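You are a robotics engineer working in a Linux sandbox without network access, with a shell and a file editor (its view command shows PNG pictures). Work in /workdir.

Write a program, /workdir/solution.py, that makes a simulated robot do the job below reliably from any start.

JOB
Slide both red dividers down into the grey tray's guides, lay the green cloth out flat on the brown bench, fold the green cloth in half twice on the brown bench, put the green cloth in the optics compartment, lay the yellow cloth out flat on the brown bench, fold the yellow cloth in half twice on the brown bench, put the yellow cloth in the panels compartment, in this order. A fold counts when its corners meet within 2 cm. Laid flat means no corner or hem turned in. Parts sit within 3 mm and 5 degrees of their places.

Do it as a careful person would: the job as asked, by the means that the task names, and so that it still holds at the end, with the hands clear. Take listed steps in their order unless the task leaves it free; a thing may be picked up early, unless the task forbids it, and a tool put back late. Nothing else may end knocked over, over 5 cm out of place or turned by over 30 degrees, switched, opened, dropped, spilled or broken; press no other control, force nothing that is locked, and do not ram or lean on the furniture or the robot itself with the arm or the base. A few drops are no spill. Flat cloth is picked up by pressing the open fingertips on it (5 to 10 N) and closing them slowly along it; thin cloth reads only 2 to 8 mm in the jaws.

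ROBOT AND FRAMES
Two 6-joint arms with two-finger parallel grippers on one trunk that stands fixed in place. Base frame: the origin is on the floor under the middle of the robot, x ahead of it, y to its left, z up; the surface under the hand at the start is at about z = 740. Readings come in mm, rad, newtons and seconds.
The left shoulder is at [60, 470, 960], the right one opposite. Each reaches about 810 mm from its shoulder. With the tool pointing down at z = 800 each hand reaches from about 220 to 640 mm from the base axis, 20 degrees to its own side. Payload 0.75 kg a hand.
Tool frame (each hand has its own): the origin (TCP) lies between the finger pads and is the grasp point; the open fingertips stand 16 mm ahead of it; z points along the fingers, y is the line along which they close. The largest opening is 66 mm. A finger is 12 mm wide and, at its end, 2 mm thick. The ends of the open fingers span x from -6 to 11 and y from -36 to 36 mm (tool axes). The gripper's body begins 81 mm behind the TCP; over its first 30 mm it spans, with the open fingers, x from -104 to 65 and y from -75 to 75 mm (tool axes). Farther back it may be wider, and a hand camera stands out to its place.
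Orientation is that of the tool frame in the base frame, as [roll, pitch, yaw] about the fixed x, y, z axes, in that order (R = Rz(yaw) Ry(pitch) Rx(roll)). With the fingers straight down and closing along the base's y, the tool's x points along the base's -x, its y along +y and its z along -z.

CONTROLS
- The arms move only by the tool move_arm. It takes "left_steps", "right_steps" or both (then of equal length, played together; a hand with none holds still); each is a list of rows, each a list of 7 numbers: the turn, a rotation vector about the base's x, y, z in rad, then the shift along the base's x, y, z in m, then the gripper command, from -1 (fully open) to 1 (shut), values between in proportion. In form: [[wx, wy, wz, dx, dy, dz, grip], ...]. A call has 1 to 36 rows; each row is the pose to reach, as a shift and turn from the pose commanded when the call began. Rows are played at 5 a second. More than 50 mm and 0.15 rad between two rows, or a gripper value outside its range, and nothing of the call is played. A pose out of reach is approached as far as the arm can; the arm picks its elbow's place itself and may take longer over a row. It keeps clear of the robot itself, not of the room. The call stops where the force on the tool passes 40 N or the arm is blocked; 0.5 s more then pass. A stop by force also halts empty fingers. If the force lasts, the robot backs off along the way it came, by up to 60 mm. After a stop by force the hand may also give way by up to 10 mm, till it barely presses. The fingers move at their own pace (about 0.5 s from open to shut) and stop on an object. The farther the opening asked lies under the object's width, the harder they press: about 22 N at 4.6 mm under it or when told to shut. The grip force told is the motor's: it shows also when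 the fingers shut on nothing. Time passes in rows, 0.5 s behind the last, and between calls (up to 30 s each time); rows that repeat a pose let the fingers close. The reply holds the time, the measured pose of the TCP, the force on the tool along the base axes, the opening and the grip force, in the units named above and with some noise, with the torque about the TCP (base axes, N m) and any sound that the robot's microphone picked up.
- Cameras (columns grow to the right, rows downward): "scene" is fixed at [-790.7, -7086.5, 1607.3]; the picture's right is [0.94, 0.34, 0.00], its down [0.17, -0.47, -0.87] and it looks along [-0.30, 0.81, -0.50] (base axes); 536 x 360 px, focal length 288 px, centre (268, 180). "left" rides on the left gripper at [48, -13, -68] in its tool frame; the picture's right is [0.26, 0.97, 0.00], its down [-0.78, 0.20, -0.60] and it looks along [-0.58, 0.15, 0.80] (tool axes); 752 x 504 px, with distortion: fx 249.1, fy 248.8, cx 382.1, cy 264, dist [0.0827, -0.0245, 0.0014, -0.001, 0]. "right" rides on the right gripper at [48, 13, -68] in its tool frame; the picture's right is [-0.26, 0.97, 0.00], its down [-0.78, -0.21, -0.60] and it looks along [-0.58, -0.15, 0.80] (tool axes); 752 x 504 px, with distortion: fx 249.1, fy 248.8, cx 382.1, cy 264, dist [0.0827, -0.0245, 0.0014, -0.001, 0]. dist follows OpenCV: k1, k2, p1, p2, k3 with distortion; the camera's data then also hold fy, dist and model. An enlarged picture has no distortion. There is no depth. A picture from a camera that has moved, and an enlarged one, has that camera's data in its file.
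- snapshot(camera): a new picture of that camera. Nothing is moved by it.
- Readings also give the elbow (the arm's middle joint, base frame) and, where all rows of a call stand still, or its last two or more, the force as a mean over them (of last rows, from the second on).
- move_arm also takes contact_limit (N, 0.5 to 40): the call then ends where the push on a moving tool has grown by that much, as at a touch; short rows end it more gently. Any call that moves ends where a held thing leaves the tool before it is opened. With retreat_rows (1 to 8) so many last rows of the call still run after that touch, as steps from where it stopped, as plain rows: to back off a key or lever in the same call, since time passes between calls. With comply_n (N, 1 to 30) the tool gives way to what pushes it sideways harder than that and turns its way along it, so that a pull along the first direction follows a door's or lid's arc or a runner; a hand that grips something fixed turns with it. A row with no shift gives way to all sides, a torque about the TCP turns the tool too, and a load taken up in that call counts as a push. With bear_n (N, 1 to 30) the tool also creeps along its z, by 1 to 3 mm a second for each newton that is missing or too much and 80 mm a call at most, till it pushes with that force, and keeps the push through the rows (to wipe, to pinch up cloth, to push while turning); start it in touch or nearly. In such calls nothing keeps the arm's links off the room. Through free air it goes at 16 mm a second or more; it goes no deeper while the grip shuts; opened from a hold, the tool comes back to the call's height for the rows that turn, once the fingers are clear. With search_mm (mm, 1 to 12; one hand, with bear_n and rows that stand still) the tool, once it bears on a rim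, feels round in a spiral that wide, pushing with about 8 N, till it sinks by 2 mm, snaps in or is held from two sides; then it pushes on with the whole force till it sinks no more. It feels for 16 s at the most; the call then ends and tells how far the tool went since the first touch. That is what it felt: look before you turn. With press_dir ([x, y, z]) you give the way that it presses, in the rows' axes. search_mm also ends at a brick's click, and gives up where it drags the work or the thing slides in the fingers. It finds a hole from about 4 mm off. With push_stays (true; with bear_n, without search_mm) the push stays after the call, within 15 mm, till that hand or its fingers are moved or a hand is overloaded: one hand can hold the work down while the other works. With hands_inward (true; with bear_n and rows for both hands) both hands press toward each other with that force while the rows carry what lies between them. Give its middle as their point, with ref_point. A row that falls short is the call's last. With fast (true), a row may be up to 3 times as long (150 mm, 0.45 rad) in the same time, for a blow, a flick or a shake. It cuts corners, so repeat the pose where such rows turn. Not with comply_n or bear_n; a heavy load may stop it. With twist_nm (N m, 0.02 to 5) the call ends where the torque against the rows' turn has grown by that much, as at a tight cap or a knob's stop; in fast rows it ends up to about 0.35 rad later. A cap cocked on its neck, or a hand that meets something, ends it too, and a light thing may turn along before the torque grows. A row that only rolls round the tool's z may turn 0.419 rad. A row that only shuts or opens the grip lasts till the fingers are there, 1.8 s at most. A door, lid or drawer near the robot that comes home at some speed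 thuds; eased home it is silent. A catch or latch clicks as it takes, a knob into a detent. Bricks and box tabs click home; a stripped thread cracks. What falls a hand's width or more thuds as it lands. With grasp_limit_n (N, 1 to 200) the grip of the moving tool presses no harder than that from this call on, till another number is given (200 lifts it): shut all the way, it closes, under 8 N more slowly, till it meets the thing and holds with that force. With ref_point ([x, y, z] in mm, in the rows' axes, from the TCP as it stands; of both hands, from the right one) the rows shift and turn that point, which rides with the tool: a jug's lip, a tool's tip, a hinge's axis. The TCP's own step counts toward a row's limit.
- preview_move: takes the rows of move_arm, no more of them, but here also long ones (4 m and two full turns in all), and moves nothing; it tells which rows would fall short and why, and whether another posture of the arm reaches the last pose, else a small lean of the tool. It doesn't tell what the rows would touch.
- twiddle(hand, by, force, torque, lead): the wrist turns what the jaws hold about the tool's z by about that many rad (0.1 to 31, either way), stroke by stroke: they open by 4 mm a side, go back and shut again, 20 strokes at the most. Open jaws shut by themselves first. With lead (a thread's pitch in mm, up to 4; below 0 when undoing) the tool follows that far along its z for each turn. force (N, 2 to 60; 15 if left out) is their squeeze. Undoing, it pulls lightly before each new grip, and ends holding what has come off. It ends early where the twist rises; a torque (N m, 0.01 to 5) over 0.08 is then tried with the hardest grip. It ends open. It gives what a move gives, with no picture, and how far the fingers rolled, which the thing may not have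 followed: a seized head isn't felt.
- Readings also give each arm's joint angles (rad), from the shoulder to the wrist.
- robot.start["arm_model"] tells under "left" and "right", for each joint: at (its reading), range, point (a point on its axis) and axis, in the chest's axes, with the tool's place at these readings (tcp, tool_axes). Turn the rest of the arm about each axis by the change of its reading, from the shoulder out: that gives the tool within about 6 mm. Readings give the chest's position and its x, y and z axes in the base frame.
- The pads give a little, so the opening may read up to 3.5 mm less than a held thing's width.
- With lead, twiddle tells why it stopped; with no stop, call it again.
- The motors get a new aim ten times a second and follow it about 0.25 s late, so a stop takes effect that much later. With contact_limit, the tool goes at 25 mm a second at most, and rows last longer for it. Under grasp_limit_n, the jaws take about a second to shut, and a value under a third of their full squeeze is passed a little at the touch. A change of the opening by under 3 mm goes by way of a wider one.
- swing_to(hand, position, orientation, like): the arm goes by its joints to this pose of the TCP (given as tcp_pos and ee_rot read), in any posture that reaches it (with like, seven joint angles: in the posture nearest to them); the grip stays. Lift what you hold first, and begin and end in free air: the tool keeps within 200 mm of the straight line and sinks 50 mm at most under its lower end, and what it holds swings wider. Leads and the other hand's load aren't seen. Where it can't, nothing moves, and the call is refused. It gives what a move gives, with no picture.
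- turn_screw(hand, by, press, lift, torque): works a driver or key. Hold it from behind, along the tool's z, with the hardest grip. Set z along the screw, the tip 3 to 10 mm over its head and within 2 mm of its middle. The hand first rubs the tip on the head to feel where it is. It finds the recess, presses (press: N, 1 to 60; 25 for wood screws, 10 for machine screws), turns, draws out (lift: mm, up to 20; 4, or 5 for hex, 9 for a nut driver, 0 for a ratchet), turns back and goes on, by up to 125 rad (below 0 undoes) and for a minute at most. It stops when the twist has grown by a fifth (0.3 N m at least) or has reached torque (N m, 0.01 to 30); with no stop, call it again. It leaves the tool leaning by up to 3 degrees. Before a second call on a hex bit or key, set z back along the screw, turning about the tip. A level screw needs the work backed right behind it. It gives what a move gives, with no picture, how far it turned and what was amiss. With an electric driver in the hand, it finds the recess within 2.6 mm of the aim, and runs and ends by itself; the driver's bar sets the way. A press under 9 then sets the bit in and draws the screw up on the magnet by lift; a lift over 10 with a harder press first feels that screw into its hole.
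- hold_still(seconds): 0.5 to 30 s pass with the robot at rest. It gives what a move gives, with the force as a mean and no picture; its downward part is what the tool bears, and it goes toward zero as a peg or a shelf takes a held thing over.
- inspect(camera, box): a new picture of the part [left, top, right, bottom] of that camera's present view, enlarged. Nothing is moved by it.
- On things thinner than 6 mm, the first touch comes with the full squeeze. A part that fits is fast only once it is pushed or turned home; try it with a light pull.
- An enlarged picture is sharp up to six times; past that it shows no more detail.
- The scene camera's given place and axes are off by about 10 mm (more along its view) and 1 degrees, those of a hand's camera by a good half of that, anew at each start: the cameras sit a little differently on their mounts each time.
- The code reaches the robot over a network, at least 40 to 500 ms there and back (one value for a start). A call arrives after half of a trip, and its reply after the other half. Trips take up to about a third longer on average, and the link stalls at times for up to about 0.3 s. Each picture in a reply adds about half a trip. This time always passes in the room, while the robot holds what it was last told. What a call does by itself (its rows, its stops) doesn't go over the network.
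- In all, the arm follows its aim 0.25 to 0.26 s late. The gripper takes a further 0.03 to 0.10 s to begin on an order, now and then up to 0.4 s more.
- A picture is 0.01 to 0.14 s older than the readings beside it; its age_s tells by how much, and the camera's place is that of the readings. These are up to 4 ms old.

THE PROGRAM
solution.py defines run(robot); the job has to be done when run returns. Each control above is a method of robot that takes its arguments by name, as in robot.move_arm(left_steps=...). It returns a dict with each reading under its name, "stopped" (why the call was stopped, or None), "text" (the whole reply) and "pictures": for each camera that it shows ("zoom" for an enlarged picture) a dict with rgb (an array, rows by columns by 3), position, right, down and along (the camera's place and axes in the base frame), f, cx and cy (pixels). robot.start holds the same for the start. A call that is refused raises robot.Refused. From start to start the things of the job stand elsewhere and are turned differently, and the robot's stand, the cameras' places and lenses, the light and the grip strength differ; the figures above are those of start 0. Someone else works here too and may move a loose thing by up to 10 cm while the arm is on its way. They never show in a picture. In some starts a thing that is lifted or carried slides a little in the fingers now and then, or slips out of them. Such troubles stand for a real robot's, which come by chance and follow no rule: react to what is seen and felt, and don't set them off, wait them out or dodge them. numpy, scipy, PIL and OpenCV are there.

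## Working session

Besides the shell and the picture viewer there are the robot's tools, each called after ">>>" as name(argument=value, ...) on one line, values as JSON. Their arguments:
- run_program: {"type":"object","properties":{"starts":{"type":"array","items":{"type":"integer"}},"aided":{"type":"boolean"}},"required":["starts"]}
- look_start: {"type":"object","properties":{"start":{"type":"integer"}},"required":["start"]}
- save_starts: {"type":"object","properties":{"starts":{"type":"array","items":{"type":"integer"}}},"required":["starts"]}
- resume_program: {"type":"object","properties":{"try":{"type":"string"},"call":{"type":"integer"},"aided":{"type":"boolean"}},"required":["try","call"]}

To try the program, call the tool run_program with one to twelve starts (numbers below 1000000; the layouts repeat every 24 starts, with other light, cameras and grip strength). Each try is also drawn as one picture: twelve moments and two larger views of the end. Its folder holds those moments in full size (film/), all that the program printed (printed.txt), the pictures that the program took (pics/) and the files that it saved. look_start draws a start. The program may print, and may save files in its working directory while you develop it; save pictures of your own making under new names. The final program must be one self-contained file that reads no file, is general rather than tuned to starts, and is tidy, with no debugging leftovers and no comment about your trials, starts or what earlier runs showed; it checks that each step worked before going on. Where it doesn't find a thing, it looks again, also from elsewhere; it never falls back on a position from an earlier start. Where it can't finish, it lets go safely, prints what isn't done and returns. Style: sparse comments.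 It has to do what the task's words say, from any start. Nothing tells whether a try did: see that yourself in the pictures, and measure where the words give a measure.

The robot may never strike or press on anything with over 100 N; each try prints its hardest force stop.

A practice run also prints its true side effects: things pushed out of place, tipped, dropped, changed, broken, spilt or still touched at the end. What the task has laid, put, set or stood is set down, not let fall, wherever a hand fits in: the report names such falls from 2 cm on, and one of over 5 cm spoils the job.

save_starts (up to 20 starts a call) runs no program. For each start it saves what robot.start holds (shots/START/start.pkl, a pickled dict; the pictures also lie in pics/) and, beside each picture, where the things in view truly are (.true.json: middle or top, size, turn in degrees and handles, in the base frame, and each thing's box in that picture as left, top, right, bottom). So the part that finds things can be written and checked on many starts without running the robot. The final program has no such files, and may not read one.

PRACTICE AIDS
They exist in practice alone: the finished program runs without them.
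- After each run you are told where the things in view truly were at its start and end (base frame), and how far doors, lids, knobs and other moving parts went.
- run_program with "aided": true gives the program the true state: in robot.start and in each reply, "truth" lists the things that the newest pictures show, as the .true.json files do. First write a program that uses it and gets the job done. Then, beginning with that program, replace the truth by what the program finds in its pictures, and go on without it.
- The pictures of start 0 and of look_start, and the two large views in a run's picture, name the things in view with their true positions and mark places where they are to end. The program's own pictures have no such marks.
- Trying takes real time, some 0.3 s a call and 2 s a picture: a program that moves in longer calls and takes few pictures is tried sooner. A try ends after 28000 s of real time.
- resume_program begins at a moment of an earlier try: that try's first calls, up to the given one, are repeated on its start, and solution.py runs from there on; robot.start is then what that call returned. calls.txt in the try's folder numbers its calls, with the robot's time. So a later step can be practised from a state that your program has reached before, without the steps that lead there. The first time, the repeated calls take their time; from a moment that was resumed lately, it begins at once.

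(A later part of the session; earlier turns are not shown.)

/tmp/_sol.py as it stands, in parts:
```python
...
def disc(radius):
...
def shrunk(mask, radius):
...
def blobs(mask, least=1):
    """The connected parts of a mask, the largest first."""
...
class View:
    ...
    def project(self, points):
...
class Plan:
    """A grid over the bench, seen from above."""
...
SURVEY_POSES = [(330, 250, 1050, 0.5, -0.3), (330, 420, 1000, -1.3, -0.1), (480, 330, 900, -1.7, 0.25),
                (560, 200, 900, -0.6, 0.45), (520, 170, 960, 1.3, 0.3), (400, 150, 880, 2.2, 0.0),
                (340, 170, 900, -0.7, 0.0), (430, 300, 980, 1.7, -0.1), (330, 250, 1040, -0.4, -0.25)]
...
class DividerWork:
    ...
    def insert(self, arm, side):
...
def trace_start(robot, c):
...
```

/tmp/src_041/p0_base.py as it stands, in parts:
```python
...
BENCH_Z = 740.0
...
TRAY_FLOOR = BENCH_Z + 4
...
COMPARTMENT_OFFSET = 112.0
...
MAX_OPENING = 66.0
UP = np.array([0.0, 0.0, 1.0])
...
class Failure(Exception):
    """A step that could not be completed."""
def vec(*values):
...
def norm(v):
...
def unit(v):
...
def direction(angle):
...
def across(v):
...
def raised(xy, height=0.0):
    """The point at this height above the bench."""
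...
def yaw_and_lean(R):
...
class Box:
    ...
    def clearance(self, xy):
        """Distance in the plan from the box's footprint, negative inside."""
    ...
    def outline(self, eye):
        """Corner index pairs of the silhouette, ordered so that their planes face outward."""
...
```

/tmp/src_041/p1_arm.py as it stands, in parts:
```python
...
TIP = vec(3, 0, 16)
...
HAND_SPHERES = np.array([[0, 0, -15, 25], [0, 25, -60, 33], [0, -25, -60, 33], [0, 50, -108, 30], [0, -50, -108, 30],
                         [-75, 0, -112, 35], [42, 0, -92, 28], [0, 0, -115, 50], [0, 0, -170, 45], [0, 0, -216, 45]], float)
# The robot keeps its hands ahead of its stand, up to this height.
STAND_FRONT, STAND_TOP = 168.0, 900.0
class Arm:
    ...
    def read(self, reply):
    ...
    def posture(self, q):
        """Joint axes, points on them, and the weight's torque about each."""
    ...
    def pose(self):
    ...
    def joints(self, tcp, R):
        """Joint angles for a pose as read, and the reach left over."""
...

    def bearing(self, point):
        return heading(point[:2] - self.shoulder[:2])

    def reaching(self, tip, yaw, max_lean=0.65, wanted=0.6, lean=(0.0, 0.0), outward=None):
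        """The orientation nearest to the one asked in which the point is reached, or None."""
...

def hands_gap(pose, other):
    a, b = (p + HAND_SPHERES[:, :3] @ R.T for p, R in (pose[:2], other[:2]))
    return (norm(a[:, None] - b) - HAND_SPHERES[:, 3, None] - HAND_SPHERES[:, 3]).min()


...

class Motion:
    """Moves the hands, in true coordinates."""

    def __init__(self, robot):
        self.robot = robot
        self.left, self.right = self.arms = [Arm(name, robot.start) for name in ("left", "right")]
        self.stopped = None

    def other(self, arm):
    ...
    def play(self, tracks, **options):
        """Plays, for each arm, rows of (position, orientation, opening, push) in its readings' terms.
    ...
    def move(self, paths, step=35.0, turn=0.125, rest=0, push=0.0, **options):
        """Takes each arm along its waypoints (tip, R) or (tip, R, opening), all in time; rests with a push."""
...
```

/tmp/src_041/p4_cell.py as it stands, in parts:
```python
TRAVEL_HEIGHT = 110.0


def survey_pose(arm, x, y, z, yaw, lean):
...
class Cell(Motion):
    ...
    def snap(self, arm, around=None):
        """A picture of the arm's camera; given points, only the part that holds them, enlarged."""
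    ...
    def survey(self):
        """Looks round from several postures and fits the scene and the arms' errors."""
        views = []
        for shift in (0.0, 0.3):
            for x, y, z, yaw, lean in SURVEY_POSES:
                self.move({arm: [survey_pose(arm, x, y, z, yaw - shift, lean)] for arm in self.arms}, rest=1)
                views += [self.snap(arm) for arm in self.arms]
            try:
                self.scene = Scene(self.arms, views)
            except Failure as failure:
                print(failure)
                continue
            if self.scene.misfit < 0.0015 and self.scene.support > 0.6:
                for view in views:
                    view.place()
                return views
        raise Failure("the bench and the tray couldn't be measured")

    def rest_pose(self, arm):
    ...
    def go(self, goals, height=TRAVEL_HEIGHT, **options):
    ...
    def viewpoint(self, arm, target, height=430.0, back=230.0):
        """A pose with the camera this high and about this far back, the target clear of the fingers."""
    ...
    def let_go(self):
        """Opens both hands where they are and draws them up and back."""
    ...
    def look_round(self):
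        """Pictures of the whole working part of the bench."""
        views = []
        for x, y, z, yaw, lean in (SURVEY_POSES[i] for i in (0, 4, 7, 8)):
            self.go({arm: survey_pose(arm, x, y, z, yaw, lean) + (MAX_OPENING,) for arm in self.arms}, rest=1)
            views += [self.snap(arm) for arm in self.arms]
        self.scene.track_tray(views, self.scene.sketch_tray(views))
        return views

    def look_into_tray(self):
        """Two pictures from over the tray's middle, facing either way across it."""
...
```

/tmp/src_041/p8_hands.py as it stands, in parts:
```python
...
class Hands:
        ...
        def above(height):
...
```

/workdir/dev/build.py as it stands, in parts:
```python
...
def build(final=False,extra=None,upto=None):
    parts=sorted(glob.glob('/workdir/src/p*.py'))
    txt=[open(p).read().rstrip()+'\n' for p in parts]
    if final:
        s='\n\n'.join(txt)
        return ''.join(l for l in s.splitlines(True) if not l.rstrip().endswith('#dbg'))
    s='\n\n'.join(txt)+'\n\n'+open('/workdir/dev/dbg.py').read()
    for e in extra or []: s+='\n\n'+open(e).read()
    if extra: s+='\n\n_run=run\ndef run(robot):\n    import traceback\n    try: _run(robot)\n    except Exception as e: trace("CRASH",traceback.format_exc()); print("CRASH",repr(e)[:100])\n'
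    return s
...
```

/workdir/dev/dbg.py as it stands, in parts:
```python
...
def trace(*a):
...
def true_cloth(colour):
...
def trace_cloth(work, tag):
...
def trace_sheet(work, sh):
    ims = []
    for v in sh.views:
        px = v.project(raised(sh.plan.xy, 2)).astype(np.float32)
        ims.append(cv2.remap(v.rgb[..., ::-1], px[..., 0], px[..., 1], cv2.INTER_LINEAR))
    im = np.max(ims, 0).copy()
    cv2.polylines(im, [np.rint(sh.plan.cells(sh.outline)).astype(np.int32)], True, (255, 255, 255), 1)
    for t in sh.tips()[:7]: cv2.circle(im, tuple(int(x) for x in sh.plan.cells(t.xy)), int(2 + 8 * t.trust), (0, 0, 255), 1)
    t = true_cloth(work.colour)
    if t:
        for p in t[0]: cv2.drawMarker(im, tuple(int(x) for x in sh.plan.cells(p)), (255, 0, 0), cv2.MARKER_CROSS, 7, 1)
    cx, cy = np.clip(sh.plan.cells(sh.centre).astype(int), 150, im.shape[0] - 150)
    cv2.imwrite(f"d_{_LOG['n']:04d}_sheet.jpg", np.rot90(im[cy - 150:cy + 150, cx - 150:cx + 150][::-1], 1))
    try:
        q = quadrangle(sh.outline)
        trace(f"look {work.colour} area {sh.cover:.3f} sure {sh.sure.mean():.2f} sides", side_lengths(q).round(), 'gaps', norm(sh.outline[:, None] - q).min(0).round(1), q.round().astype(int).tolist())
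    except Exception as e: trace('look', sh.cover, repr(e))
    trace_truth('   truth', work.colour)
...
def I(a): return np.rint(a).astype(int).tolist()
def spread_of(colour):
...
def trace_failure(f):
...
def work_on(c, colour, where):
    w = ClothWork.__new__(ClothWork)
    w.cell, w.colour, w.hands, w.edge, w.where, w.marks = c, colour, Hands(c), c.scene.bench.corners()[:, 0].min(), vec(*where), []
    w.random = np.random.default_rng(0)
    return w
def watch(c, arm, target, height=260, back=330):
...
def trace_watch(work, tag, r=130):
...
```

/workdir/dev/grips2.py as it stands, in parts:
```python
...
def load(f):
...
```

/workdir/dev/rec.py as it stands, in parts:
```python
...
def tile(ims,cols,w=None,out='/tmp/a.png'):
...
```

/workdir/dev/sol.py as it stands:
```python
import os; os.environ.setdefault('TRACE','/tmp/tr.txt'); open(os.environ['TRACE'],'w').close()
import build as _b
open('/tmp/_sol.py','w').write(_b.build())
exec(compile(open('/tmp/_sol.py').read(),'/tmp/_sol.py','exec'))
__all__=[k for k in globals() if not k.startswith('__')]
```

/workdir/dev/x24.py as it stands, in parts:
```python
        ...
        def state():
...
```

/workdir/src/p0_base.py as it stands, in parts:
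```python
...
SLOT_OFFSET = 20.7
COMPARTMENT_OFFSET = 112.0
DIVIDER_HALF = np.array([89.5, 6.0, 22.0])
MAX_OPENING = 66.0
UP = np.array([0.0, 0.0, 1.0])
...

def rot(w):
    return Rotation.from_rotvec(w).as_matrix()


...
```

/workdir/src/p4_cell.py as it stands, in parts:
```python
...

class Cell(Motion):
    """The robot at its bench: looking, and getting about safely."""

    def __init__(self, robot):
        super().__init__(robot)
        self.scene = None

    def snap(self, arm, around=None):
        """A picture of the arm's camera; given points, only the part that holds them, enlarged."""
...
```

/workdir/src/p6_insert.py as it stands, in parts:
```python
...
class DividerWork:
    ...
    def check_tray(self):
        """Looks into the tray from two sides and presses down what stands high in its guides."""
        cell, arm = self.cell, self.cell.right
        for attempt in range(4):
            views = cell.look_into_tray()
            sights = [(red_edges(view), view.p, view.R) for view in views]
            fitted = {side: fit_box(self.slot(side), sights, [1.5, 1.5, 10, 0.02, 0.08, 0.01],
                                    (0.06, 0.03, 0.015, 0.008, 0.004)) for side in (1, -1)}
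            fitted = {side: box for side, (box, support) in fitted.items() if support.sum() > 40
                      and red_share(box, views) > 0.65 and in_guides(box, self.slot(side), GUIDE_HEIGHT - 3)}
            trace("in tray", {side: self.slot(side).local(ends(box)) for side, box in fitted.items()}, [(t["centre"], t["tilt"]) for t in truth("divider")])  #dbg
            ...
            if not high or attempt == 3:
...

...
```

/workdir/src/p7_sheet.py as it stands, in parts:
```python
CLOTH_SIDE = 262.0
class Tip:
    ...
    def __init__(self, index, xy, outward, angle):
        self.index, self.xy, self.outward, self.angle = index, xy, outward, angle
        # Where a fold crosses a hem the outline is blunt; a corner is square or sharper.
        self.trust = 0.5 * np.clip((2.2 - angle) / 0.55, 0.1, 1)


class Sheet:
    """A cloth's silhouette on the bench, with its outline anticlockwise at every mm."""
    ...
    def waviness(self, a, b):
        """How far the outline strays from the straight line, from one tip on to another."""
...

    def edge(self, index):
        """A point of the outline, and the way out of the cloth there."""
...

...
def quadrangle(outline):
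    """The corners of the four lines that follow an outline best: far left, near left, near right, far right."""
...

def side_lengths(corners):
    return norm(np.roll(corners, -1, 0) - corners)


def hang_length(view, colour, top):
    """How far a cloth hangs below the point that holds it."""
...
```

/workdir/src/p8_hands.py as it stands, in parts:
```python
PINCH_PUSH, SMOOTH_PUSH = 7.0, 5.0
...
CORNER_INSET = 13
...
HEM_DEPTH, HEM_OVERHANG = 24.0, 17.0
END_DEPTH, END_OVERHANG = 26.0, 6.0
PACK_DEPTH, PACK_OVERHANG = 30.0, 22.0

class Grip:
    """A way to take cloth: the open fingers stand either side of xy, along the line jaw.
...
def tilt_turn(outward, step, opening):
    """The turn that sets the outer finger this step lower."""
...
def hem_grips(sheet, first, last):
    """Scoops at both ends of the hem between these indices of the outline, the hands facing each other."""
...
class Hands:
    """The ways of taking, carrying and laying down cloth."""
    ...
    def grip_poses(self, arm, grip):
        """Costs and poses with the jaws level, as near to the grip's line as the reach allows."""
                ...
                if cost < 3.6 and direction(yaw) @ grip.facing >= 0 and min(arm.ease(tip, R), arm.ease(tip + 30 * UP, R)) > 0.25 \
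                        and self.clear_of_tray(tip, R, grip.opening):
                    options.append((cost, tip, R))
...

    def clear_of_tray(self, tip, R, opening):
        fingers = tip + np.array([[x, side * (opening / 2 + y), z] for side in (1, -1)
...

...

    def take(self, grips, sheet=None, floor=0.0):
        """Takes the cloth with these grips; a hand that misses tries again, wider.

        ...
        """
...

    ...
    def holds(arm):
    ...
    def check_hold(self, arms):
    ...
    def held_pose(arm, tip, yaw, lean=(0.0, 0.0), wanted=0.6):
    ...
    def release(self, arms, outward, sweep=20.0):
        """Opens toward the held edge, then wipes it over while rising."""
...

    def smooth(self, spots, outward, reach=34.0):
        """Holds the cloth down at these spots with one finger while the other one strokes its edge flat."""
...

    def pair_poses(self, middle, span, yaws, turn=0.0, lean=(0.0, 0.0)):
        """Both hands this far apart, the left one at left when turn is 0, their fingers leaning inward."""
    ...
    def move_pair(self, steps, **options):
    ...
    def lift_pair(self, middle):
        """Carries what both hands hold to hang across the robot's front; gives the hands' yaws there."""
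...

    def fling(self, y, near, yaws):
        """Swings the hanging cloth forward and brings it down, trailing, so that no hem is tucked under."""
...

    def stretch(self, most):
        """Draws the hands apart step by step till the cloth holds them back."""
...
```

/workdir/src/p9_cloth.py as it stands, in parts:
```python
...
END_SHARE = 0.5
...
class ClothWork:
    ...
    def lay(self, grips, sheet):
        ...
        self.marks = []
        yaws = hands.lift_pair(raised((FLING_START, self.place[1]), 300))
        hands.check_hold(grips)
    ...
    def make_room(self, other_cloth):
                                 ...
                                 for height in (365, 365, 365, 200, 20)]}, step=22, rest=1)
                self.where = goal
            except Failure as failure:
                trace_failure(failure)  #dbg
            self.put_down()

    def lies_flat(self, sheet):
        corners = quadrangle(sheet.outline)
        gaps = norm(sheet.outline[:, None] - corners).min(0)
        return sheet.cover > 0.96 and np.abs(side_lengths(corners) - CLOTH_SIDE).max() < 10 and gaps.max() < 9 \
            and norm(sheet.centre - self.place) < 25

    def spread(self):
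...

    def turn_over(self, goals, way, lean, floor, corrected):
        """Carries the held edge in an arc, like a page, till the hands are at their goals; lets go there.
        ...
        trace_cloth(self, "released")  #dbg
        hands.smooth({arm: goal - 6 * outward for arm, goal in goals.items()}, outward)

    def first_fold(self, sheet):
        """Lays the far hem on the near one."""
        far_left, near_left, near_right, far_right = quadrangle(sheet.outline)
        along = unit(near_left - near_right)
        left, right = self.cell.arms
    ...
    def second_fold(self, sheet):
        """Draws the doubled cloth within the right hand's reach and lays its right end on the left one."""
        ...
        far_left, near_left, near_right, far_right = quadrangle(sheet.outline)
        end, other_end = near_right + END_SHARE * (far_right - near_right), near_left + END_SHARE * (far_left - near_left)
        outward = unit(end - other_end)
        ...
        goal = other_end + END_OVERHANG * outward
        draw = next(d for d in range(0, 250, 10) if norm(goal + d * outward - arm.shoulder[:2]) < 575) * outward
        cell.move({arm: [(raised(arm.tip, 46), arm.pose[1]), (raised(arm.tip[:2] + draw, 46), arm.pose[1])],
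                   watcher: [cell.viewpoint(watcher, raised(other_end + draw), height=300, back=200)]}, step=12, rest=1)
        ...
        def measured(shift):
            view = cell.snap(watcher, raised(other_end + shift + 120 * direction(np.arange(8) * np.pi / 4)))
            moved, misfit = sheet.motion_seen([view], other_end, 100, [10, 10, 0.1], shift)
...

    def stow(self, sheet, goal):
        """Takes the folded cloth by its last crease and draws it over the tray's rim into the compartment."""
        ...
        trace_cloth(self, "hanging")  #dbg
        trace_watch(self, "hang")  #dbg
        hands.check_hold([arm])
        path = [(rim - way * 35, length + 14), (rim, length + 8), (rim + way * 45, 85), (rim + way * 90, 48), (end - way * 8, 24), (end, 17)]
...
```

```bash
cd /workdir; cp -r src /tmp/src_056; python - <<'E'
s=open('src/p1_arm.py').read()
s=s.replace('''                         [-75, 0, -112, 35], [42, 0, -92, 28], [0, 0, -115, 50], [0, 0, -170, 45], [0, 0, -216, 45]], float)''',
'''                         [-75, 0, -112, 35], [-85, 0, -150, 35], [42, 0, -92, 28], [0, 0, -115, 50], [0, 0, -170, 45],
                         [0, 0, -216, 45]], float)''')
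s=s.replace('''    def bearing(self, point):''','''    def spheres(self, tip, R):
        """Spheres round the hand and the forearm."""
        elbow, wrist = self.posture(self.joints(tip - R @ TIP, R)[0])[1][[2, 4]]
        return np.vstack([hand_spheres(tip, R), np.c_[np.linspace(wrist, elbow, 6)[1:], np.full(5, 45)]])

    def bearing(self, point):''')
i,j=s.index('def hands_gap'),s.index('class Motion')
s=s[:i]+'''def hand_spheres(tip, R):
    return np.c_[tip + HAND_SPHERES[:, :3] @ R.T, HAND_SPHERES[:, 3]]


def spheres_gap(a, b):
    return (norm(a[:, None, :3] - b[:, :3]) - a[:, 3, None] - b[:, 3]).min()


def hands_gap(pose, other):
    return spheres_gap(hand_spheres(*pose[:2]), hand_spheres(*other[:2]))


def stand_gap(tip, R):
    x, _, z, radius = hand_spheres(tip, R)[:-1].T
    return (np.maximum(x - STAND_FRONT, z - STAND_TOP) - radius).min()


'''+s[j:]
open('src/p1_arm.py','w').write(s)

s=open('src/p8_hands.py').read()
s=s.replace('PACK_DEPTH, PACK_OVERHANG = 30.0, 22.0','PACK_DEPTH, PACK_OVERHANG = 20.0, 14.0')
i,j=s.index('    def clear_of_tray'),s.index('    def take(')
s=s[:i]+'''    def can_stand(self, tip, R, opening):
        """Whether both fingers are on the bench or in the tray, with nothing of the hand on the tray's rim."""
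        scene = self.cell.scene
        fingers = tip + np.array([[x, side * (opening / 2 + y), z] for side in (1, -1)
                                  for x, y, z in ((5, 2, 0), (-5, 2, 0), (-20, 17, -38), (13, 17, -38))]) @ R.T
        body = tip + np.array([[x, y, -97] for x in (-104, 65) for y in (-60, 0, 60)]) @ R.T
        gaps = scene.tray.clearance(fingers)
        return (gaps.min() > 4 or gaps.max() < -8) and scene.bench.clearance(fingers[[0, 1, 4, 5]]).max() < 2 \\
            and np.maximum(scene.tray.clearance(body), body[:, 2] - BENCH_Z - 50).min() > 4

    def plan(self, grips):
        """The cost of the best poses for these grips that keep the arms apart, and the poses; or None."""
        cell = self.cell
        left, right = ([(cost, (tip, R), arm.spheres(tip, R)) for cost, tip, R in
                        (self.grip_poses(arm, grips[arm])[:40] if arm in grips else [(0, *cell.rest_pose(arm))])]
                       for arm in cell.arms)
        for a, b in sorted(((a, b) for a in left for b in right), key=lambda pair: pair[0][0] + pair[1][0]):
            if spheres_gap(a[2], b[2]) > 25:
                return a[0] + b[0], {arm: pose for arm, pose in zip(cell.arms, (a[1], b[1])) if arm in grips}
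        return None

'''+s[j:]
s=s.replace('self.clear_of_tray(tip, R, grip.opening)','self.can_stand(tip, R, grip.opening)')
i,j=s.index('    def smooth('),s.index('    def pair_poses')
s=s[:i]+'''    def smooth(self, poses, outwards, reach=34.0):
        """Holds the cloth down with one finger while the other one strokes its edge flat."""
        cell = self.cell
        ways = {arm: np.sign(R[:2, 1] @ outwards[arm]) * R[:, 1] for arm, (_, R) in poses.items()}
        poses = {arm: (tip, tilt_turn(ways[arm], -2.5, reach) @ R) for arm, (tip, R) in poses.items()}
        cell.move({arm: [(tip + 35 * UP, R, 0), (tip + 12 * UP, R)] for arm, (tip, R) in poses.items()}, step=14, rest=1)
        cell.move({arm: [(tip + (3 + 5 * norm(R[:2, 2])) * UP, R)] for arm, (tip, R) in poses.items()}, step=5, rest=2, push=SMOOTH_PUSH)
        openings = np.minimum(np.arange(5, reach + 12, 5), reach)
        cell.play({arm: [(arm.read_p + (ways[arm] / 2 + 0.03 * UP) * w, arm.read_R, w, SMOOTH_PUSH) for w in openings] for arm in poses})
        cell.move({arm: [(arm.tip + 40 * UP, R)] for arm, (tip, R) in poses.items()}, step=12)

    def smooth_here(self, spots, outward):
        """Smooths from these spots, with the hands turned as they are."""
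        poses = {}
        for arm, xy in spots.items():
            yaw = yaw_and_lean(arm.pose[1])[0]
            R = arm.reaching(raised(xy), yaw, wanted=0.25, outward=direction(yaw) * np.sign(direction(yaw - arm.bearing(xy))[0]))
            if R is not None:
                poses[arm] = raised(xy), R
        if poses:
            self.smooth(poses, dict.fromkeys(poses, outward))

'''+s[j:]
i,j=s.index('    def fling('),s.index('    def stretch')
s=s[:i]+'''    def pair_way(self, way, y, yaws):
        """Poses along (x, height, forward lean), with the hands turned toward the front if they must be."""
        span = norm(self.cell.left.tip - self.cell.right.tip)
        for share in (1, 0.6, 0.3, 0):
            with suppress(Failure):
                steps = [self.pair_poses(raised((x, y), height), span, {arm: share * yaws[arm] for arm in yaws}, lean=(lean, 0))
                         for x, height, lean in way]
                if min(hands_gap(*poses.values()) for poses in steps) > 10:
                    return steps
        raise Failure("the hands can't lay the cloth together")

    def fling(self, y, near, yaws):
        """Swings the hanging cloth forward and brings it down toward the robot, trailing."""
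        steps = self.pair_way([(LIFTED_X, 300, 0.4), (505, 300, 0.45), (628, 300, 0.5), (628, 300, 0.5), (540, 217, 0.5),
                               (451, 133, 0.5), (near + 70, 50, 0.4), (near + 22, 16, 0.15), (near, 10, 0)], y, yaws)
        self.move_pair(steps[:1], rest=2)
        self.move_pair(steps[1:-2], step=140, turn=0.4, fast=True)
        self.move_pair(steps[-2:], step=18, rest=1)

    def drape(self, y, edge, far, yaws):
        """Lets the cloth down in front of the bench and draws it up over the edge, so that it trails flat."""
        steps = self.pair_way([(edge - 28, 300, -0.4), (edge - 20, 165, -0.5), (edge + 45, 85, -0.5), (edge + 130, 38, -0.35),
                               (far - 30, 16, -0.1), (far, 11, 0)], y, yaws)
        self.move_pair(steps, step=26, rest=1)

'''+s[j:]
s=s.replace('FLING_START','LIFTED_X')
open('src/p8_hands.py','w').write(s)

s=open('src/p7_sheet.py').read()
s=s.replace('''    def edge(self, index):''','''    def measures(self):
        """The corners of its quadrangle, the sides' lengths, and how far the outline keeps off each corner."""
        corners = quadrangle(self.outline)
        return corners, norm(np.roll(corners, -1, 0) - corners), norm(self.outline[:, None] - corners).min(0)

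    def edge(self, index):''')
s=s.replace('''def side_lengths(corners):
    return norm(np.roll(corners, -1, 0) - corners)


''','''def overshoot(outline, corners):
    """How far an outline stands out of a quadrangle."""
    return ((corners - outline[:, None]) * across(unit(np.roll(corners, -1, 0) - corners))).sum(2).max()


''')
open('src/p7_sheet.py','w').write(s)

old=open('src/p9_cloth.py').read()
open('src/p9_cloth.py','w').write('''class Spreader:
    """Finds one cloth and brings it to lie flat in front of the robot."""

    def __init__(self, cell, colour, views):
        self.cell, self.colour, self.hands = cell, colour, Hands(cell)
        self.edge = cell.scene.bench.corners()[:, 0].min()
        self.random = np.random.default_rng(0)
        # Where the hands last let go, and how likely it was a corner that they held.
        self.marks = []
        self.best, self.stale, self.missed, self.strokes = 0.0, 0, 0, 0
        self.locate(views)

    def locate(self, views):
        scene = self.cell.scene
        self.where = Sheet(views, self.colour, scene.tray, scene.bench.centre, reach=(400, 650), cell=4, height=10).centre

    def beside_tray(self, width):
        """The y nearest to the robot's middle at which something this wide lies clear of the tray."""
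        return max(self.cell.scene.tray.corners()[:, 1].max() + 25 + width / 2, 0)

    @property
    def place(self):
        """The middle of the flat cloth."""
        return vec(max(self.edge + 13, 280) + CLOTH_SIDE / 2, self.beside_tray(CLOTH_SIDE))

    def look(self, reach=230):
        """The cloth as both cameras see it from above."""
        cell = self.cell
        for attempt in range(4):
            cell.go({arm: (*cell.viewpoint(arm, raised(self.where)), MAX_OPENING) for arm in cell.arms}, rest=1)
            views = [cell.snap(arm, ring(self.where, reach) if reach < 400 else None) for arm in cell.arms]
            try:
                sheet = Sheet(views, self.colour, cell.scene.tray, self.where)
            except Failure:
                self.locate(cell.look_round())
            else:
                inside = norm(sheet.outline - self.where).max() < reach + 10
                self.where = sheet.centre
                if inside or sheet.sure.mean() > 0.97 or attempt > 1:
                    trace_sheet(self, sheet)  #dbg
                    return sheet
            reach = 400
        raise Failure(f"the {self.colour} cloth isn't in sight")

    def rated_tips(self, sheet):
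        """The tips. What hung lowest is a corner, and now lies farthest from where the hands let go."""
        first = []
        if self.marks:
            offsets, span = sheet.outline - self.marks[0][0], self.marks[-1][0] - self.marks[0][0]
            first = [np.argmax(np.abs(offsets @ across(span)) if span.any() else norm(offsets))]
        tips = sheet.tips(*first)
        for xy, trust in self.marks:
            tip = min(tips, key=lambda tip: norm(tip.xy - xy))
            if norm(tip.xy - xy) < 75:
                tip.trust, tip.held = max(0.8 * trust, 0.2) * np.interp(tip.angle, [1.8, 2.4], [1, 0.5]), True
        if first and not tips[0].held:
            tips[0].trust = np.interp(tips[0].angle, [1.9, 2.5], [1, 0.5])
        return tips[:7]

    def choose_pair(self, sheet, least, doubt):
        """Grips at the two tips that are most likely the ends of one hem, or None."""
        options, doubled = [], sheet.cover < 0.58
        for a, b in permutations(self.rated_tips(sheet), 2):
            length, stray = norm(b.xy - a.xy), sheet.waviness(a, b)
            # A square corner of a doubled cloth may be two corners.
            grips = [(top_grip if doubled and tip.angle > 1.25 and not tip.held else tip_grip)(tip) for tip in (a, b)]
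            worth = a.trust * b.trust * np.interp(length, [140, 200, 245, 280, 310], [0.3, 0.7, 1, 1, 0.6])
            flaws = stray / 30 + abs(length - CLOTH_SIDE) / 40 + np.maximum(vec(a.angle, b.angle) - 1.75, 0).sum()
            if a.held and b.held and doubled:
                worth *= 0.3
            elif flaws < 2 and doubled:
                worth += (2 - flaws) * max(a.trust, b.trust) / 2
            elif flaws < 2 and min(a.angle, b.angle) > 1.0:
                options.append((worth + 2 - flaws, hem_grips(sheet, a.index, b.index)))
            options.append((worth, grips))
        options = [(worth * np.exp(doubt * self.random.normal()), grips) for worth, grips in options
                   if worth > least and norm(grips[0].xy - grips[1].xy) > 135]
        for worth, grips in sorted(options, key=lambda option: -option[0])[:10]:
            choices = [dict(zip(self.cell.arms, order)) for order in (grips, grips[::-1])
                       if unit(order[0].xy - order[1].xy)[1] > -0.35]
            plans = [(plan[0], choice) for choice in choices for plan in [self.hands.plan(choice)] if plan]
            trace("pair" if plans else "no way", worth, [(g.xy.round().tolist(), g.opening, round(float(g.trust), 2)) for g in grips])  #dbg
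            if plans:
                return min(plans, key=lambda plan: plan[0])[1]
        return None

    def lay(self, grips, sheet):
        """Lifts the cloth with both hands and lays it down, in the direction that doesn't turn a held hem over."""
        cell, hands = self.cell, self.hands
        left, right = (grips[arm] for arm in cell.arms)
        by_hem = left.scoops
        outward = vec(-1 if by_hem and left.jaw @ across(left.xy - right.xy) > 0 else 1, 0)
        hands.take(grips, sheet if by_hem else None)
        trace_cloth(self, "took")  #dbg
        self.marks = []
        yaws = hands.lift_pair(raised((LIFTED_X, self.place[1]), 300))
        hands.check_hold(grips)
        if by_hem:
            yaws = {arm: -arm.side * np.pi / 2 for arm in yaws}
        hands.stretch(CLOTH_SIDE - 2 * CORNER_INSET if by_hem else 1.35 * CLOTH_SIDE)
        hands.check_hold(grips)
        y = self.beside_tray(norm(cell.left.tip - cell.right.tip) + (2 * CORNER_INSET if by_hem else 70))
        x = self.place[0] + outward[0] * (CLOTH_SIDE / 2 - HEM_DEPTH + 2) if by_hem else self.edge + 300
        if outward[0] > 0:
            hands.drape(y, self.edge, x, yaws)
        else:
            hands.fling(y, x, yaws)
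        trace_cloth(self, f"laid {outward[0]}")  #dbg
        self.marks = [(arm.tip[:2], grips[arm].trust) for arm in cell.arms]
        self.where = vec(x, y) - 105 * outward
        hands.release(cell.arms, outward, 12)

    def lift_by_tip(self, sheet, arm, missed=0):
        """Takes a tip with one hand, or a heap by its middle, and lifts the cloth clear of the bench."""
        tray = self.cell.scene.tray
        tips = sorted(self.rated_tips(sheet), key=lambda tip: -tip.trust * norm(tip.xy - sheet.centre) * self.random.uniform(1, 1.3))
        grips = [(top_grip if missed % 2 or tip.angle > 1.3 else tip_grip)(tip) for tip in tips]
        spots = [sheet.centre] + [(sheet.centre + tip.xy) / 2 for tip in tips]
        if tray.clearance(sheet.centre) < 30:
            spots = sorted(sheet.points[::7], key=lambda xy: norm(compartments(tray) - xy).min())[:1] + spots
        heap = [Grip(xy, across(direction(arm.bearing(xy))), 60, 0.3) for xy in spots]
        for grip in heap + grips if missed > 1 or tray.clearance(sheet.centre) < 0 else grips + heap:
            in_tray = tray.clearance(grip.xy) < 0
            if (not in_tray or norm(compartments(tray) - grip.xy).min() < 40) and self.hands.plan({arm: grip}):
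                break
        else:
            raise Failure(f"the {self.colour} cloth is out of reach")
        self.hands.take({arm: grip}, floor=in_tray * (TRAY_FLOOR - BENCH_Z))
        self.marks = []
        inward = arm.shoulder[:2] + direction(arm.bearing(arm.tip)) * np.clip(norm((arm.tip - arm.shoulder)[:2]), 330, 560)
        inward[0] = max(inward[0], self.edge + 90)
        self.cell.move({arm: [self.hands.held_pose(arm, raised(arm.tip, 170), *yaw_and_lean(arm.pose[1])),
                              self.hands.held_pose(arm, raised(inward, 365), arm.bearing(arm.tip))]}, step=30)
        self.hands.check_hold([arm])
        return grip.trust

    def draw_out(self, arm, trust=0.3):
        """Lays the cloth that hangs from this hand out in a line that both hands reach."""
        cell, hands, way = self.cell, self.hands, vec(0, arm.side)
        start = vec(self.place[0] - 5, self.beside_tray(200) - 85 if arm is cell.left else self.beside_tray(400) + 130)
        top = raised(start, 365)
        cell.move({arm: [hands.held_pose(arm, raised(arm.tip, 365), arm.bearing(arm.tip)), hands.held_pose(arm, top, arm.bearing(top))],
                   cell.other(arm): [(*cell.viewpoint(cell.other(arm), raised(start, 110), height=300, back=350), MAX_OPENING)]},
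                  step=30, rest=3)
        hands.check_hold([arm])
        length = np.clip(hang_length(cell.snap(cell.other(arm)), self.colour, arm.tip), 170, 360)
        trace("hang", length, true_cloth(self.colour) and I(arm.tip[2] - true_cloth(self.colour)[0][:, 2]))  #dbg
        path = [(0, min(length + 15, 365)), (25, length - 20), (0.6 * length, 0.42 * length), (length, 30), (length + 25, 8)]
        cell.move({arm: [hands.held_pose(arm, raised(start + way * far, height), arm.bearing(start), -0.4 * way * far / length)
                         for far, height in path]}, step=22, rest=1)
        self.marks = [(arm.tip[:2], trust)]
        self.where = start + way * (length / 2 + 25)
        hands.release([arm], way)

    def make_room(self, other_cloth):
        """Moves this cloth out of the way of the work on the other one."""
        cell, arm = self.cell, self.cell.left
        zones = [Box(raised((self.place[0] + 100, self.beside_tray(400))), np.eye(3), [265, 195, 1]),
                 Box(raised(self.place + [-20, 140]), np.eye(3), [90, 200, 1])]
        for attempt in range(5):
            sheet = self.look()
            if min(zone.clearance(sheet.outline).min() for zone in zones) > 10 - 15 * attempt:
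                return
            grid = Plan(cell.scene.bench.centre, (350, 600), 15).xy.reshape(-1, 2)
            grid = grid[np.abs(norm(grid - arm.shoulder[:2]) - 490) < 130]
            room = np.min([zone.clearance(grid) for zone in zones]
                          + [norm(grid - other_cloth) - 90, -cell.scene.bench.clearance(grid)], 0)
            goal = grid[np.argmax(np.minimum(room, 150) - 0.05 * norm(grid - self.place))]
            trace("park", goal, room.max())  #dbg
            try:
                self.lift_by_tip(sheet, arm, attempt)
                cell.move({arm: [self.hands.held_pose(arm, raised(goal, height), arm.bearing(goal))
                                 for height in (365, 365, 365, 200, 20)]}, step=22, rest=1)
                self.where = goal
            except Failure as failure:
                trace_failure(failure)  #dbg
            self.put_down()

    def lies_square(self, sheet):
        return sheet.cover > 0.94 and np.abs(sheet.measures()[1] - CLOTH_SIDE).max() < 13.5 \\
            and norm(sheet.centre - self.place) < 28

    def lies_flat(self, sheet):
        return self.lies_square(sheet) and sheet.measures()[2].max() < 9

    def smooth_corners(self, sheet):
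        """Strokes out the corners that are turned in."""
        cell, (corners, _, gaps) = self.cell, sheet.measures()
        for pair in ((0, 3), (1, 2)):
            grips, reach = {}, min(2.2 * gaps[list(pair)].max() + 14, 62)
            for arm, i in zip(cell.arms, pair):
                if gaps[i] >= 8:
                    outward = unit(corners[i] - sheet.centre)
                    grips[arm] = Grip(corners[i] - reach * outward, outward, reach, 2.5, (1.0, 0.0))
            plan = grips and self.hands.plan(grips)
            if plan:
                cell.go({arm: cell.rest_pose(arm) for arm in cell.arms}
                        | {arm: (tip + 45 * UP, R, 0) for arm, (tip, R) in plan[1].items()}, height=90)
                self.hands.smooth(plan[1], {arm: grip.jaw for arm, grip in grips.items()}, reach + 4)
                trace_cloth(self, "smoothed")  #dbg

    def spread(self, sheet):
        """One step toward lying flat."""
        cell = self.cell
        if not self.strokes and not self.missed and self.lies_square(sheet):
            self.strokes = 1
            return self.smooth_corners(sheet)
        self.strokes = 0
        self.best, self.stale = (sheet.cover, 0) if sheet.cover > self.best + 0.03 else (self.best, self.stale + 1)
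        astray = cell.scene.bench.clearance(sheet.outline).max() > 15 or cell.scene.tray.clearance(sheet.centre) < 30
        grips = None
        if sheet.cover > 0.33 or self.marks:
            least = 0.12 if self.stale < 4 or sheet.cover > 0.7 else 0.9
            grips = self.choose_pair(sheet, least, 0.07 * self.stale + 0.3 * self.missed)
        if grips:
            return self.lay(grips, sheet)
        arm = cell.left if sheet.centre[1] > -60 else cell.right
        self.draw_out(arm, self.lift_by_tip(sheet, arm, self.missed + astray))
        self.best = 0.0

    def put_down(self):
        """Lowers whatever the hands hold to the bench, and lets go."""
        cell, hands = self.cell, self.hands
        holding = [arm for arm in cell.arms if hands.holds(arm)]
        with suppress(Failure):
            if len(holding) == 1 and holding[0].tip[2] > BENCH_Z + 150:
                return self.draw_out(holding[0])
        if holding:
            middle = np.mean([arm.tip for arm in holding], 0)
            shift = vec(max(self.edge + 0.6 * (middle[2] - BENCH_Z) - middle[0], 0), 0, 0)
            self.where = (middle + shift)[:2]
            with suppress(Failure):
                cell.move({arm: [hands.held_pose(arm, tip, *yaw_and_lean(arm.pose[1])) for tip in
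                                 (arm.tip + shift, raised(arm.tip + shift, 14 + 40 * (cell.scene.tray.clearance(arm.tip) < 25)))]
                           for arm in holding}, step=22)
        cell.let_go()
''')
i=old.index('    def turn_over')
fold=old[i:]
fold=fold.replace("hands.smooth({arm: goal - 6 * outward for arm, goal in goals.items()}, outward)","hands.smooth_here({arm: goal - 6 * outward for arm, goal in goals.items()}, outward)")
fold=fold.replace("raised(other_end + shift + 120 * direction(np.arange(8) * np.pi / 4))","ring(other_end + shift, 120)")
fold=fold.replace("if norm(goal + d * outward - arm.shoulder[:2]) < 575) * outward","if norm(goal + d * outward - arm.shoulder[:2]) < 575\n                    or cell.scene.tray.clearance((end + other_end) / 2 + d * outward) < 50) * outward")
fold=fold.replace("end, other_end = near_right + END_SHARE * (far_right - near_right), near_left + END_SHARE * (far_left - near_left)","end, other_end = (near_right + far_right) / 2, (near_left + far_left) / 2")
fold=fold.replace('''        trace_watch(self, "hang")  #dbg\n''','')
open('src/pa_fold.py','w').write('''MOST_STEPS, MOST_MISSES = 60, 8
END_STEPS, PACK_STEPS = (4.0, 4.0), (2.0, 1.0)


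def is_folded(sheet, folds):
    """Whether the silhouette is that of the cloth with its edges meeting, folded once or twice."""
    if abs(sheet.cover * 2 ** folds - 1) > 0.16:
        return False
    corners, sides, gaps = sheet.measures()
    excess = sides - CLOTH_SIDE / np.tile([2, folds], 2)
    trace("folded?", folds, excess.round(), gaps.round(), overshoot(sheet.outline, corners))  #dbg
    return excess.max() < 14 and excess.min() > -16 and gaps.max() < 13 and overshoot(sheet.outline, corners) < 11


class ClothWork(Spreader):
    """Spreads, folds and stows one cloth."""

    def run(self, label):
        """Goes on by what each look shows; a fold that fails is begun again from the flat cloth."""
        folds = 0
        for _ in range(MOST_STEPS):
            try:
                sheet = self.look((230, 190, 130)[folds])
                hopeful = self.missed < 2
                if hopeful and folds == 2 and is_folded(sheet, 2):
                    trace("RES F2", spread_of(self.colour))  #dbg
                    if self.stow(sheet, label):
                        return
                    folds = 0
                elif hopeful and folds and is_folded(sheet, 1):
                    trace("RES F1", spread_of(self.colour))  #dbg
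                    folds = 2
                    self.second_fold(sheet)
                elif hopeful and self.lies_flat(sheet):
                    trace("RES flat", spread_of(self.colour))  #dbg
                    folds, self.marks, self.best = 1, [], 0.0
                    self.first_fold(sheet)
                else:
                    if folds: trace("RES undone", folds, spread_of(self.colour))  #dbg
                    folds = 0
                    self.spread(sheet)
                self.missed = 0
            except Failure as failure:
                trace_failure(failure)  #dbg
                self.missed += 1
                self.put_down()
                if self.missed >= MOST_MISSES:
                    raise
        raise Failure(f"the {self.colour} cloth doesn't stay folded")

'''+fold.replace('def stow(self, sheet, goal):','def stow(self, sheet, label):').replace('''        far_left, near_left, near_right, far_right = quadrangle(sheet.outline)
        outward, way =''','''        cell.look_into_tray()
        goal = compartments(cell.scene.tray)[label]
        far_left, near_left, near_right, far_right = quadrangle(sheet.outline)
        outward, way =''')+'''        self.where = goal
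        return self.lies_stowed(goal)

    def lies_stowed(self, goal):
        cell = self.cell
        sheet = Sheet([cell.look_at_compartment(goal)], self.colour, cell.scene.tray, goal, reach=200, cell=1, height=7)
        trace_sheet(self, sheet)  #dbg
        trace("RES stow", spread_of(self.colour), I(sheet.centre - goal))  #dbg
        inside = np.abs((sheet.outline - goal) @ cell.scene.tray.R[:2, :2]) < COMPARTMENT_HALF + 3
        return is_folded(sheet, 2) and inside.all()
''')

s=open('src/p0_base.py').read()
s=s.replace('COMPARTMENT_OFFSET = 112.0\n','COMPARTMENT_OFFSET = 112.0\nCOMPARTMENT_HALF = np.array([85.0, 90.0])\n')
s=s.replace('''def rot(w):''','''def ring(xy, radius):
    return raised(xy[:2] + radius * direction(np.arange(8) * np.pi / 4))


def rot(w):''',1)
open('src/p0_base.py','w').write(s)
s=open('src/p4_cell.py').read()
s=s.replace('''class Cell(Motion):''','''def compartments(tray):
    """The middles of the two large compartments."""
    return tray.centre[:2] + np.outer([1, -1], tray.R[:2, 0]) * COMPARTMENT_OFFSET


class Cell(Motion):''')
s+='''
    def look_at_compartment(self, middle):
        arm = self.right
        self.go({arm: (*self.viewpoint(arm, raised(middle), height=300, back=60), MAX_OPENING)}, rest=1)
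        return self.snap(arm, ring(middle, 130))
'''
open('src/p4_cell.py','w').write(s)
s=open('src/p7_sheet.py').read()
s=s.replace("self.index, self.xy, self.outward, self.angle = index, xy, outward, angle\n","self.index, self.xy, self.outward, self.angle, self.held = index, xy, outward, angle, False\n")
open('src/p7_sheet.py','w').write(s)
s=open('dev/dbg.py').read()
s=s.replace("side_lengths(q).round()","sh.measures()[1].round()").replace("    w.random = np.random.default_rng(0)\n","    w.random = np.random.default_rng(0); w.best, w.stale, w.missed, w.strokes = 0.0, 0, 0, 0\n")
open('dev/dbg.py','w').write(s)
E
sed -n '/def stow/,$p' src/pa_fold.py
ls runs/056_start0/pics | sed -n '20,75p' | tr '\n' ' '
```

```text
    def stow(self, sheet, label):
        """Takes the folded cloth by its last crease and draws it over the tray's rim into the compartment."""
        cell, hands, arm = self.cell, self.hands, self.cell.right
        cell.look_into_tray()
        goal = compartments(cell.scene.tray)[label]
        far_left, near_left, near_right, far_right = quadrangle(sheet.outline)
        outward, way = unit(far_right + near_right - far_left - near_left), -cell.scene.tray.R[:2, 1] * np.sign(cell.scene.tray.R[1, 1])
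        hands.take({arm: scoop((far_right + near_right) / 2, outward, PACK_DEPTH, vec(1, 0), steps=PACK_STEPS)}, sheet)
        trace_cloth(self, "took")  #dbg
        start, (yaw, lean) = arm.tip[:2], yaw_and_lean(arm.pose[1])
        length, turned = CLOTH_SIDE / 2 - PACK_OVERHANG, yaw + wrap(heading(way) - heading(outward))
        rim, end = goal - way * TRAY_HALF[1], goal + way * (CLOTH_SIDE / 4 - PACK_OVERHANG)
        path = [(start, 0.5 * length, yaw, lean), (start - outward * 0.15 * length, length, yaw, lean),
                (start - outward * 0.2 * length, length + 25, yaw, lean), (rim - way * 35, length + 25, turned, 0 * way)]
        cell.move({arm: [hands.held_pose(arm, raised(xy, height), *turn) for xy, height, *turn in path]}, step=16, rest=2)
        trace_cloth(self, "hanging")  #dbg
        hands.check_hold([arm])
        path = [(rim - way * 35, length + 14), (rim, length + 8), (rim + way * 45, 85), (rim + way * 90, 48), (end - way * 8, 24), (end, 17)]
        cell.move({arm: [hands.held_pose(arm, raised(xy, height), turned) for xy, height in path]}, step=10, rest=1)
        trace_cloth(self, "laid")  #dbg
        hands.release([arm], way, 0)
        self.where = goal
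        return self.lies_stowed(goal)

    def lies_stowed(self, goal):
        cell = self.cell
        sheet = Sheet([cell.look_at_compartment(goal)], self.colour, cell.scene.tray, goal, reach=200, cell=1, height=7)
        trace_sheet(self, sheet)  #dbg
        trace("RES stow", spread_of(self.colour), I(sheet.centre - goal))  #dbg
        inside = np.abs((sheet.outline - goal) @ cell.scene.tray.R[:2, :2]) < COMPARTMENT_HALF + 3
        return is_folded(sheet, 2) and inside.all()
013_left.png 014_right.json 014_right.png 016_left.json 016_left.png 017_right.json 017_right.png 020_left.json 020_left.png 021_right.json 021_right.png 024_left.json 024_left.png 025_right.json 025_right.png 028_left.json 028_left.png 029_right.json 029_right.png 031_left.json 031_left.png 032_right.json 032_right.png 037_right.json 037_right.png 042_right.json 042_right.png 045_right.json 045_right.png 055_right.json 055_right.png 060_right.json 060_right.png 062_right.json 062_right.png 064_right.json 064_right.png 073_right.json 073_right.png 076_right.json 076_right.png 080_zoom.json 080_zoom.png 081_zoom.json 081_zoom.png 083_zoom.json 083_zoom.png 084_zoom.json 084_zoom.png 096_right.json 096_right.png 102_zoom.json 102_zoom.png 103_zoom.json 103_zoom.png 113_left.json 
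```

```bash
cd /workdir; python - <<'E'
s=open('src/p4_cell.py').read()
s=s.replace('''    """The middles of the two large compartments."""
    return tray.centre[:2] + np.outer([1, -1], tray.R[:2, 0]) * COMPARTMENT_OFFSET''','''    """The middles of the two large compartments, the nearer one first."""
    return tray.centre[:2] + np.outer([-1, 1], tray.R[:2, 0]) * np.sign(tray.R[0, 0]) * COMPARTMENT_OFFSET''')
open('src/p4_cell.py','w').write(s)
s=open('src/pa_fold.py').read()
s=s.replace('def run(self, label)','def run(self, compartment)').replace('self.stow(sheet, label)','self.stow(sheet, compartment)').replace('def stow(self, sheet, label)','def stow(self, sheet, compartment)').replace('[label]','[compartment]')
open('src/pa_fold.py','w').write(s)
open('src/pb_run.py','w').write('''CLOTHS = (("green", "OPTICS"), ("yellow", "PANELS"))


def lettering(ink):
    """A line of print, cut out and brought to a standard size and contrast."""
    left, top, width, height = cv2.boundingRect((ink > 0.5 * ink.max()).astype(np.uint8))
    line = cv2.resize(ink[top:top + height, left:left + width].astype(np.float32), (96, 20), interpolation=cv2.INTER_AREA)
    line = cv2.GaussianBlur(line, (0, 0), 1.2)
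    return (line - line.mean()) / (line.std() + 1e-6)


def label_likeness(view, tray, middle, words):
    """How much the label on a compartment's floor looks like each of the words."""
    offsets = Plan((0, 0), COMPARTMENT_HALF[::-1] - 12, 0.5).xy[..., ::-1] @ tray.R[:2, :2].T
    pixels = view.project(raised(middle + offsets, TRAY_FLOOR - BENCH_Z)).astype(np.float32)
    floor = cv2.remap(view.rgb.mean(2).astype(np.float32), pixels[..., 0], pixels[..., 1], cv2.INTER_LINEAR)
    paper = cv2.morphologyEx(floor, cv2.MORPH_CLOSE, disc(8))
    labels = blobs(shrunk(paper > (np.median(paper) + np.percentile(paper, 98)) / 2, 3), 3000)
    if not labels:
        return np.zeros(len(words))
    seen = lettering((paper - floor) * labels[0])
    printed = [lettering(cv2.putText(np.zeros((100, 400), np.uint8), word, (10, 70), cv2.FONT_HERSHEY_SIMPLEX, 2, 255, 8))
               for word in words]
    return vec(*(max((seen * line).mean(), (seen[::-1, ::-1] * line).mean()) for line in printed))


def read_labels(cell, words):
    """The index of each word's compartment."""
    for _ in range(3):
        near, far = (label_likeness(cell.look_at_compartment(middle), cell.scene.tray, middle, words)
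                     for middle in compartments(cell.scene.tray))
        lead = near[0] + far[1] - near[1] - far[0]
        trace("labels", near, far)  #dbg
        if abs(lead) > 0.15:
            return (0, 1) if lead > 0 else (1, 0)
        cell.look_into_tray()
    raise Failure("the compartments' labels can't be read")


def run(robot):
    cell = Cell(robot)
    left_to_do = ["both dividers into their guides"] + [f"the {colour} cloth into {word}" for colour, word in CLOTHS]
    try:
        views = cell.survey()
        trace_start(robot, cell)  #dbg
        DividerWork(cell, views).run()
        left_to_do.pop(0)
        places = read_labels(cell, [word for _, word in CLOTHS])
        cell.let_go()
        first, second = (ClothWork(cell, colour, views) for colour, _ in CLOTHS)
        second.make_room(first.where)
        for work, place in zip((first, second), places):
            work.run(place)
            left_to_do.pop(0)
    except (Failure, robot.Refused) as failure:
        trace_failure(failure)  #dbg
        print(f"Not done: {', '.join(left_to_do)} ({failure}).")
    with suppress(Failure, robot.Refused):
        cell.let_go()
''')
s=open('src/p4_cell.py').read()
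s=s.replace('''                for view in views:
                    view.place()
                return views''','''                views = [view for i, view in enumerate(views[-2 * len(SURVEY_POSES):]) if i // 2 in OVERVIEWS]
                for view in views:
                    view.place()
                return views''').replace("(SURVEY_POSES[i] for i in (0, 4, 7, 8))","(SURVEY_POSES[i] for i in OVERVIEWS)").replace("TRAVEL_HEIGHT = 110.0\n","TRAVEL_HEIGHT = 110.0\nOVERVIEWS = (0, 4, 7, 8)\n")
open('src/p4_cell.py','w').write(s)
E
cat > dev/t18.py <<'E'
import sys; sys.path.insert(0,'/workdir/dev')
from sol import *
import sol,rec,pickle
for st in (0,1,2,3,9,12):
    d=f'056_start{st}'; V=rec.views(d,vars(sol)); tray=Box(*pickle.load(open(f'/workdir/runs/{d}/state.pkl','rb'))[1][1])
    first=next(i for i,v in enumerate(V) if v.tag=='zoom')
    for v in V[first-2:first]: print(st,v.id,[label_likeness(v,tray,m,['OPTICS','PANELS']).round(2) for m in compartments(tray)])
E
python dev/t18.py
```

```text
0 59 [array([0.2 , 0.08]), array([0.08, 0.82])]
0 61 [array([0.82, 0.13]), array([0.1 , 0.02])]
1 59 [array([0.8 , 0.13]), array([0.12, 0.22])]
1 61 [array([0.17, 0.01]), array([0.11, 0.7 ])]
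2 72 [array([0.13, 0.13]), array([0.06, 0.75])]
2 74 [array([0.82, 0.13]), array([0.12, 0.17])]
3 56 [array([0.17, 0.12]), array([0.09, 0.72])]
3 58 [array([0.78, 0.14]), array([-0.04,  0.08])]
9 59 [array([0.93, 0.19]), array([0.1 , 0.18])]
9 61 [array([0.16, 0.11]), array([0.14, 0.84])]
12 73 [array([0.14, 0.08]), array([0.07, 0.73])]
12 75 [array([0.81, 0.12]), array([0.1 , 0.08])]
```

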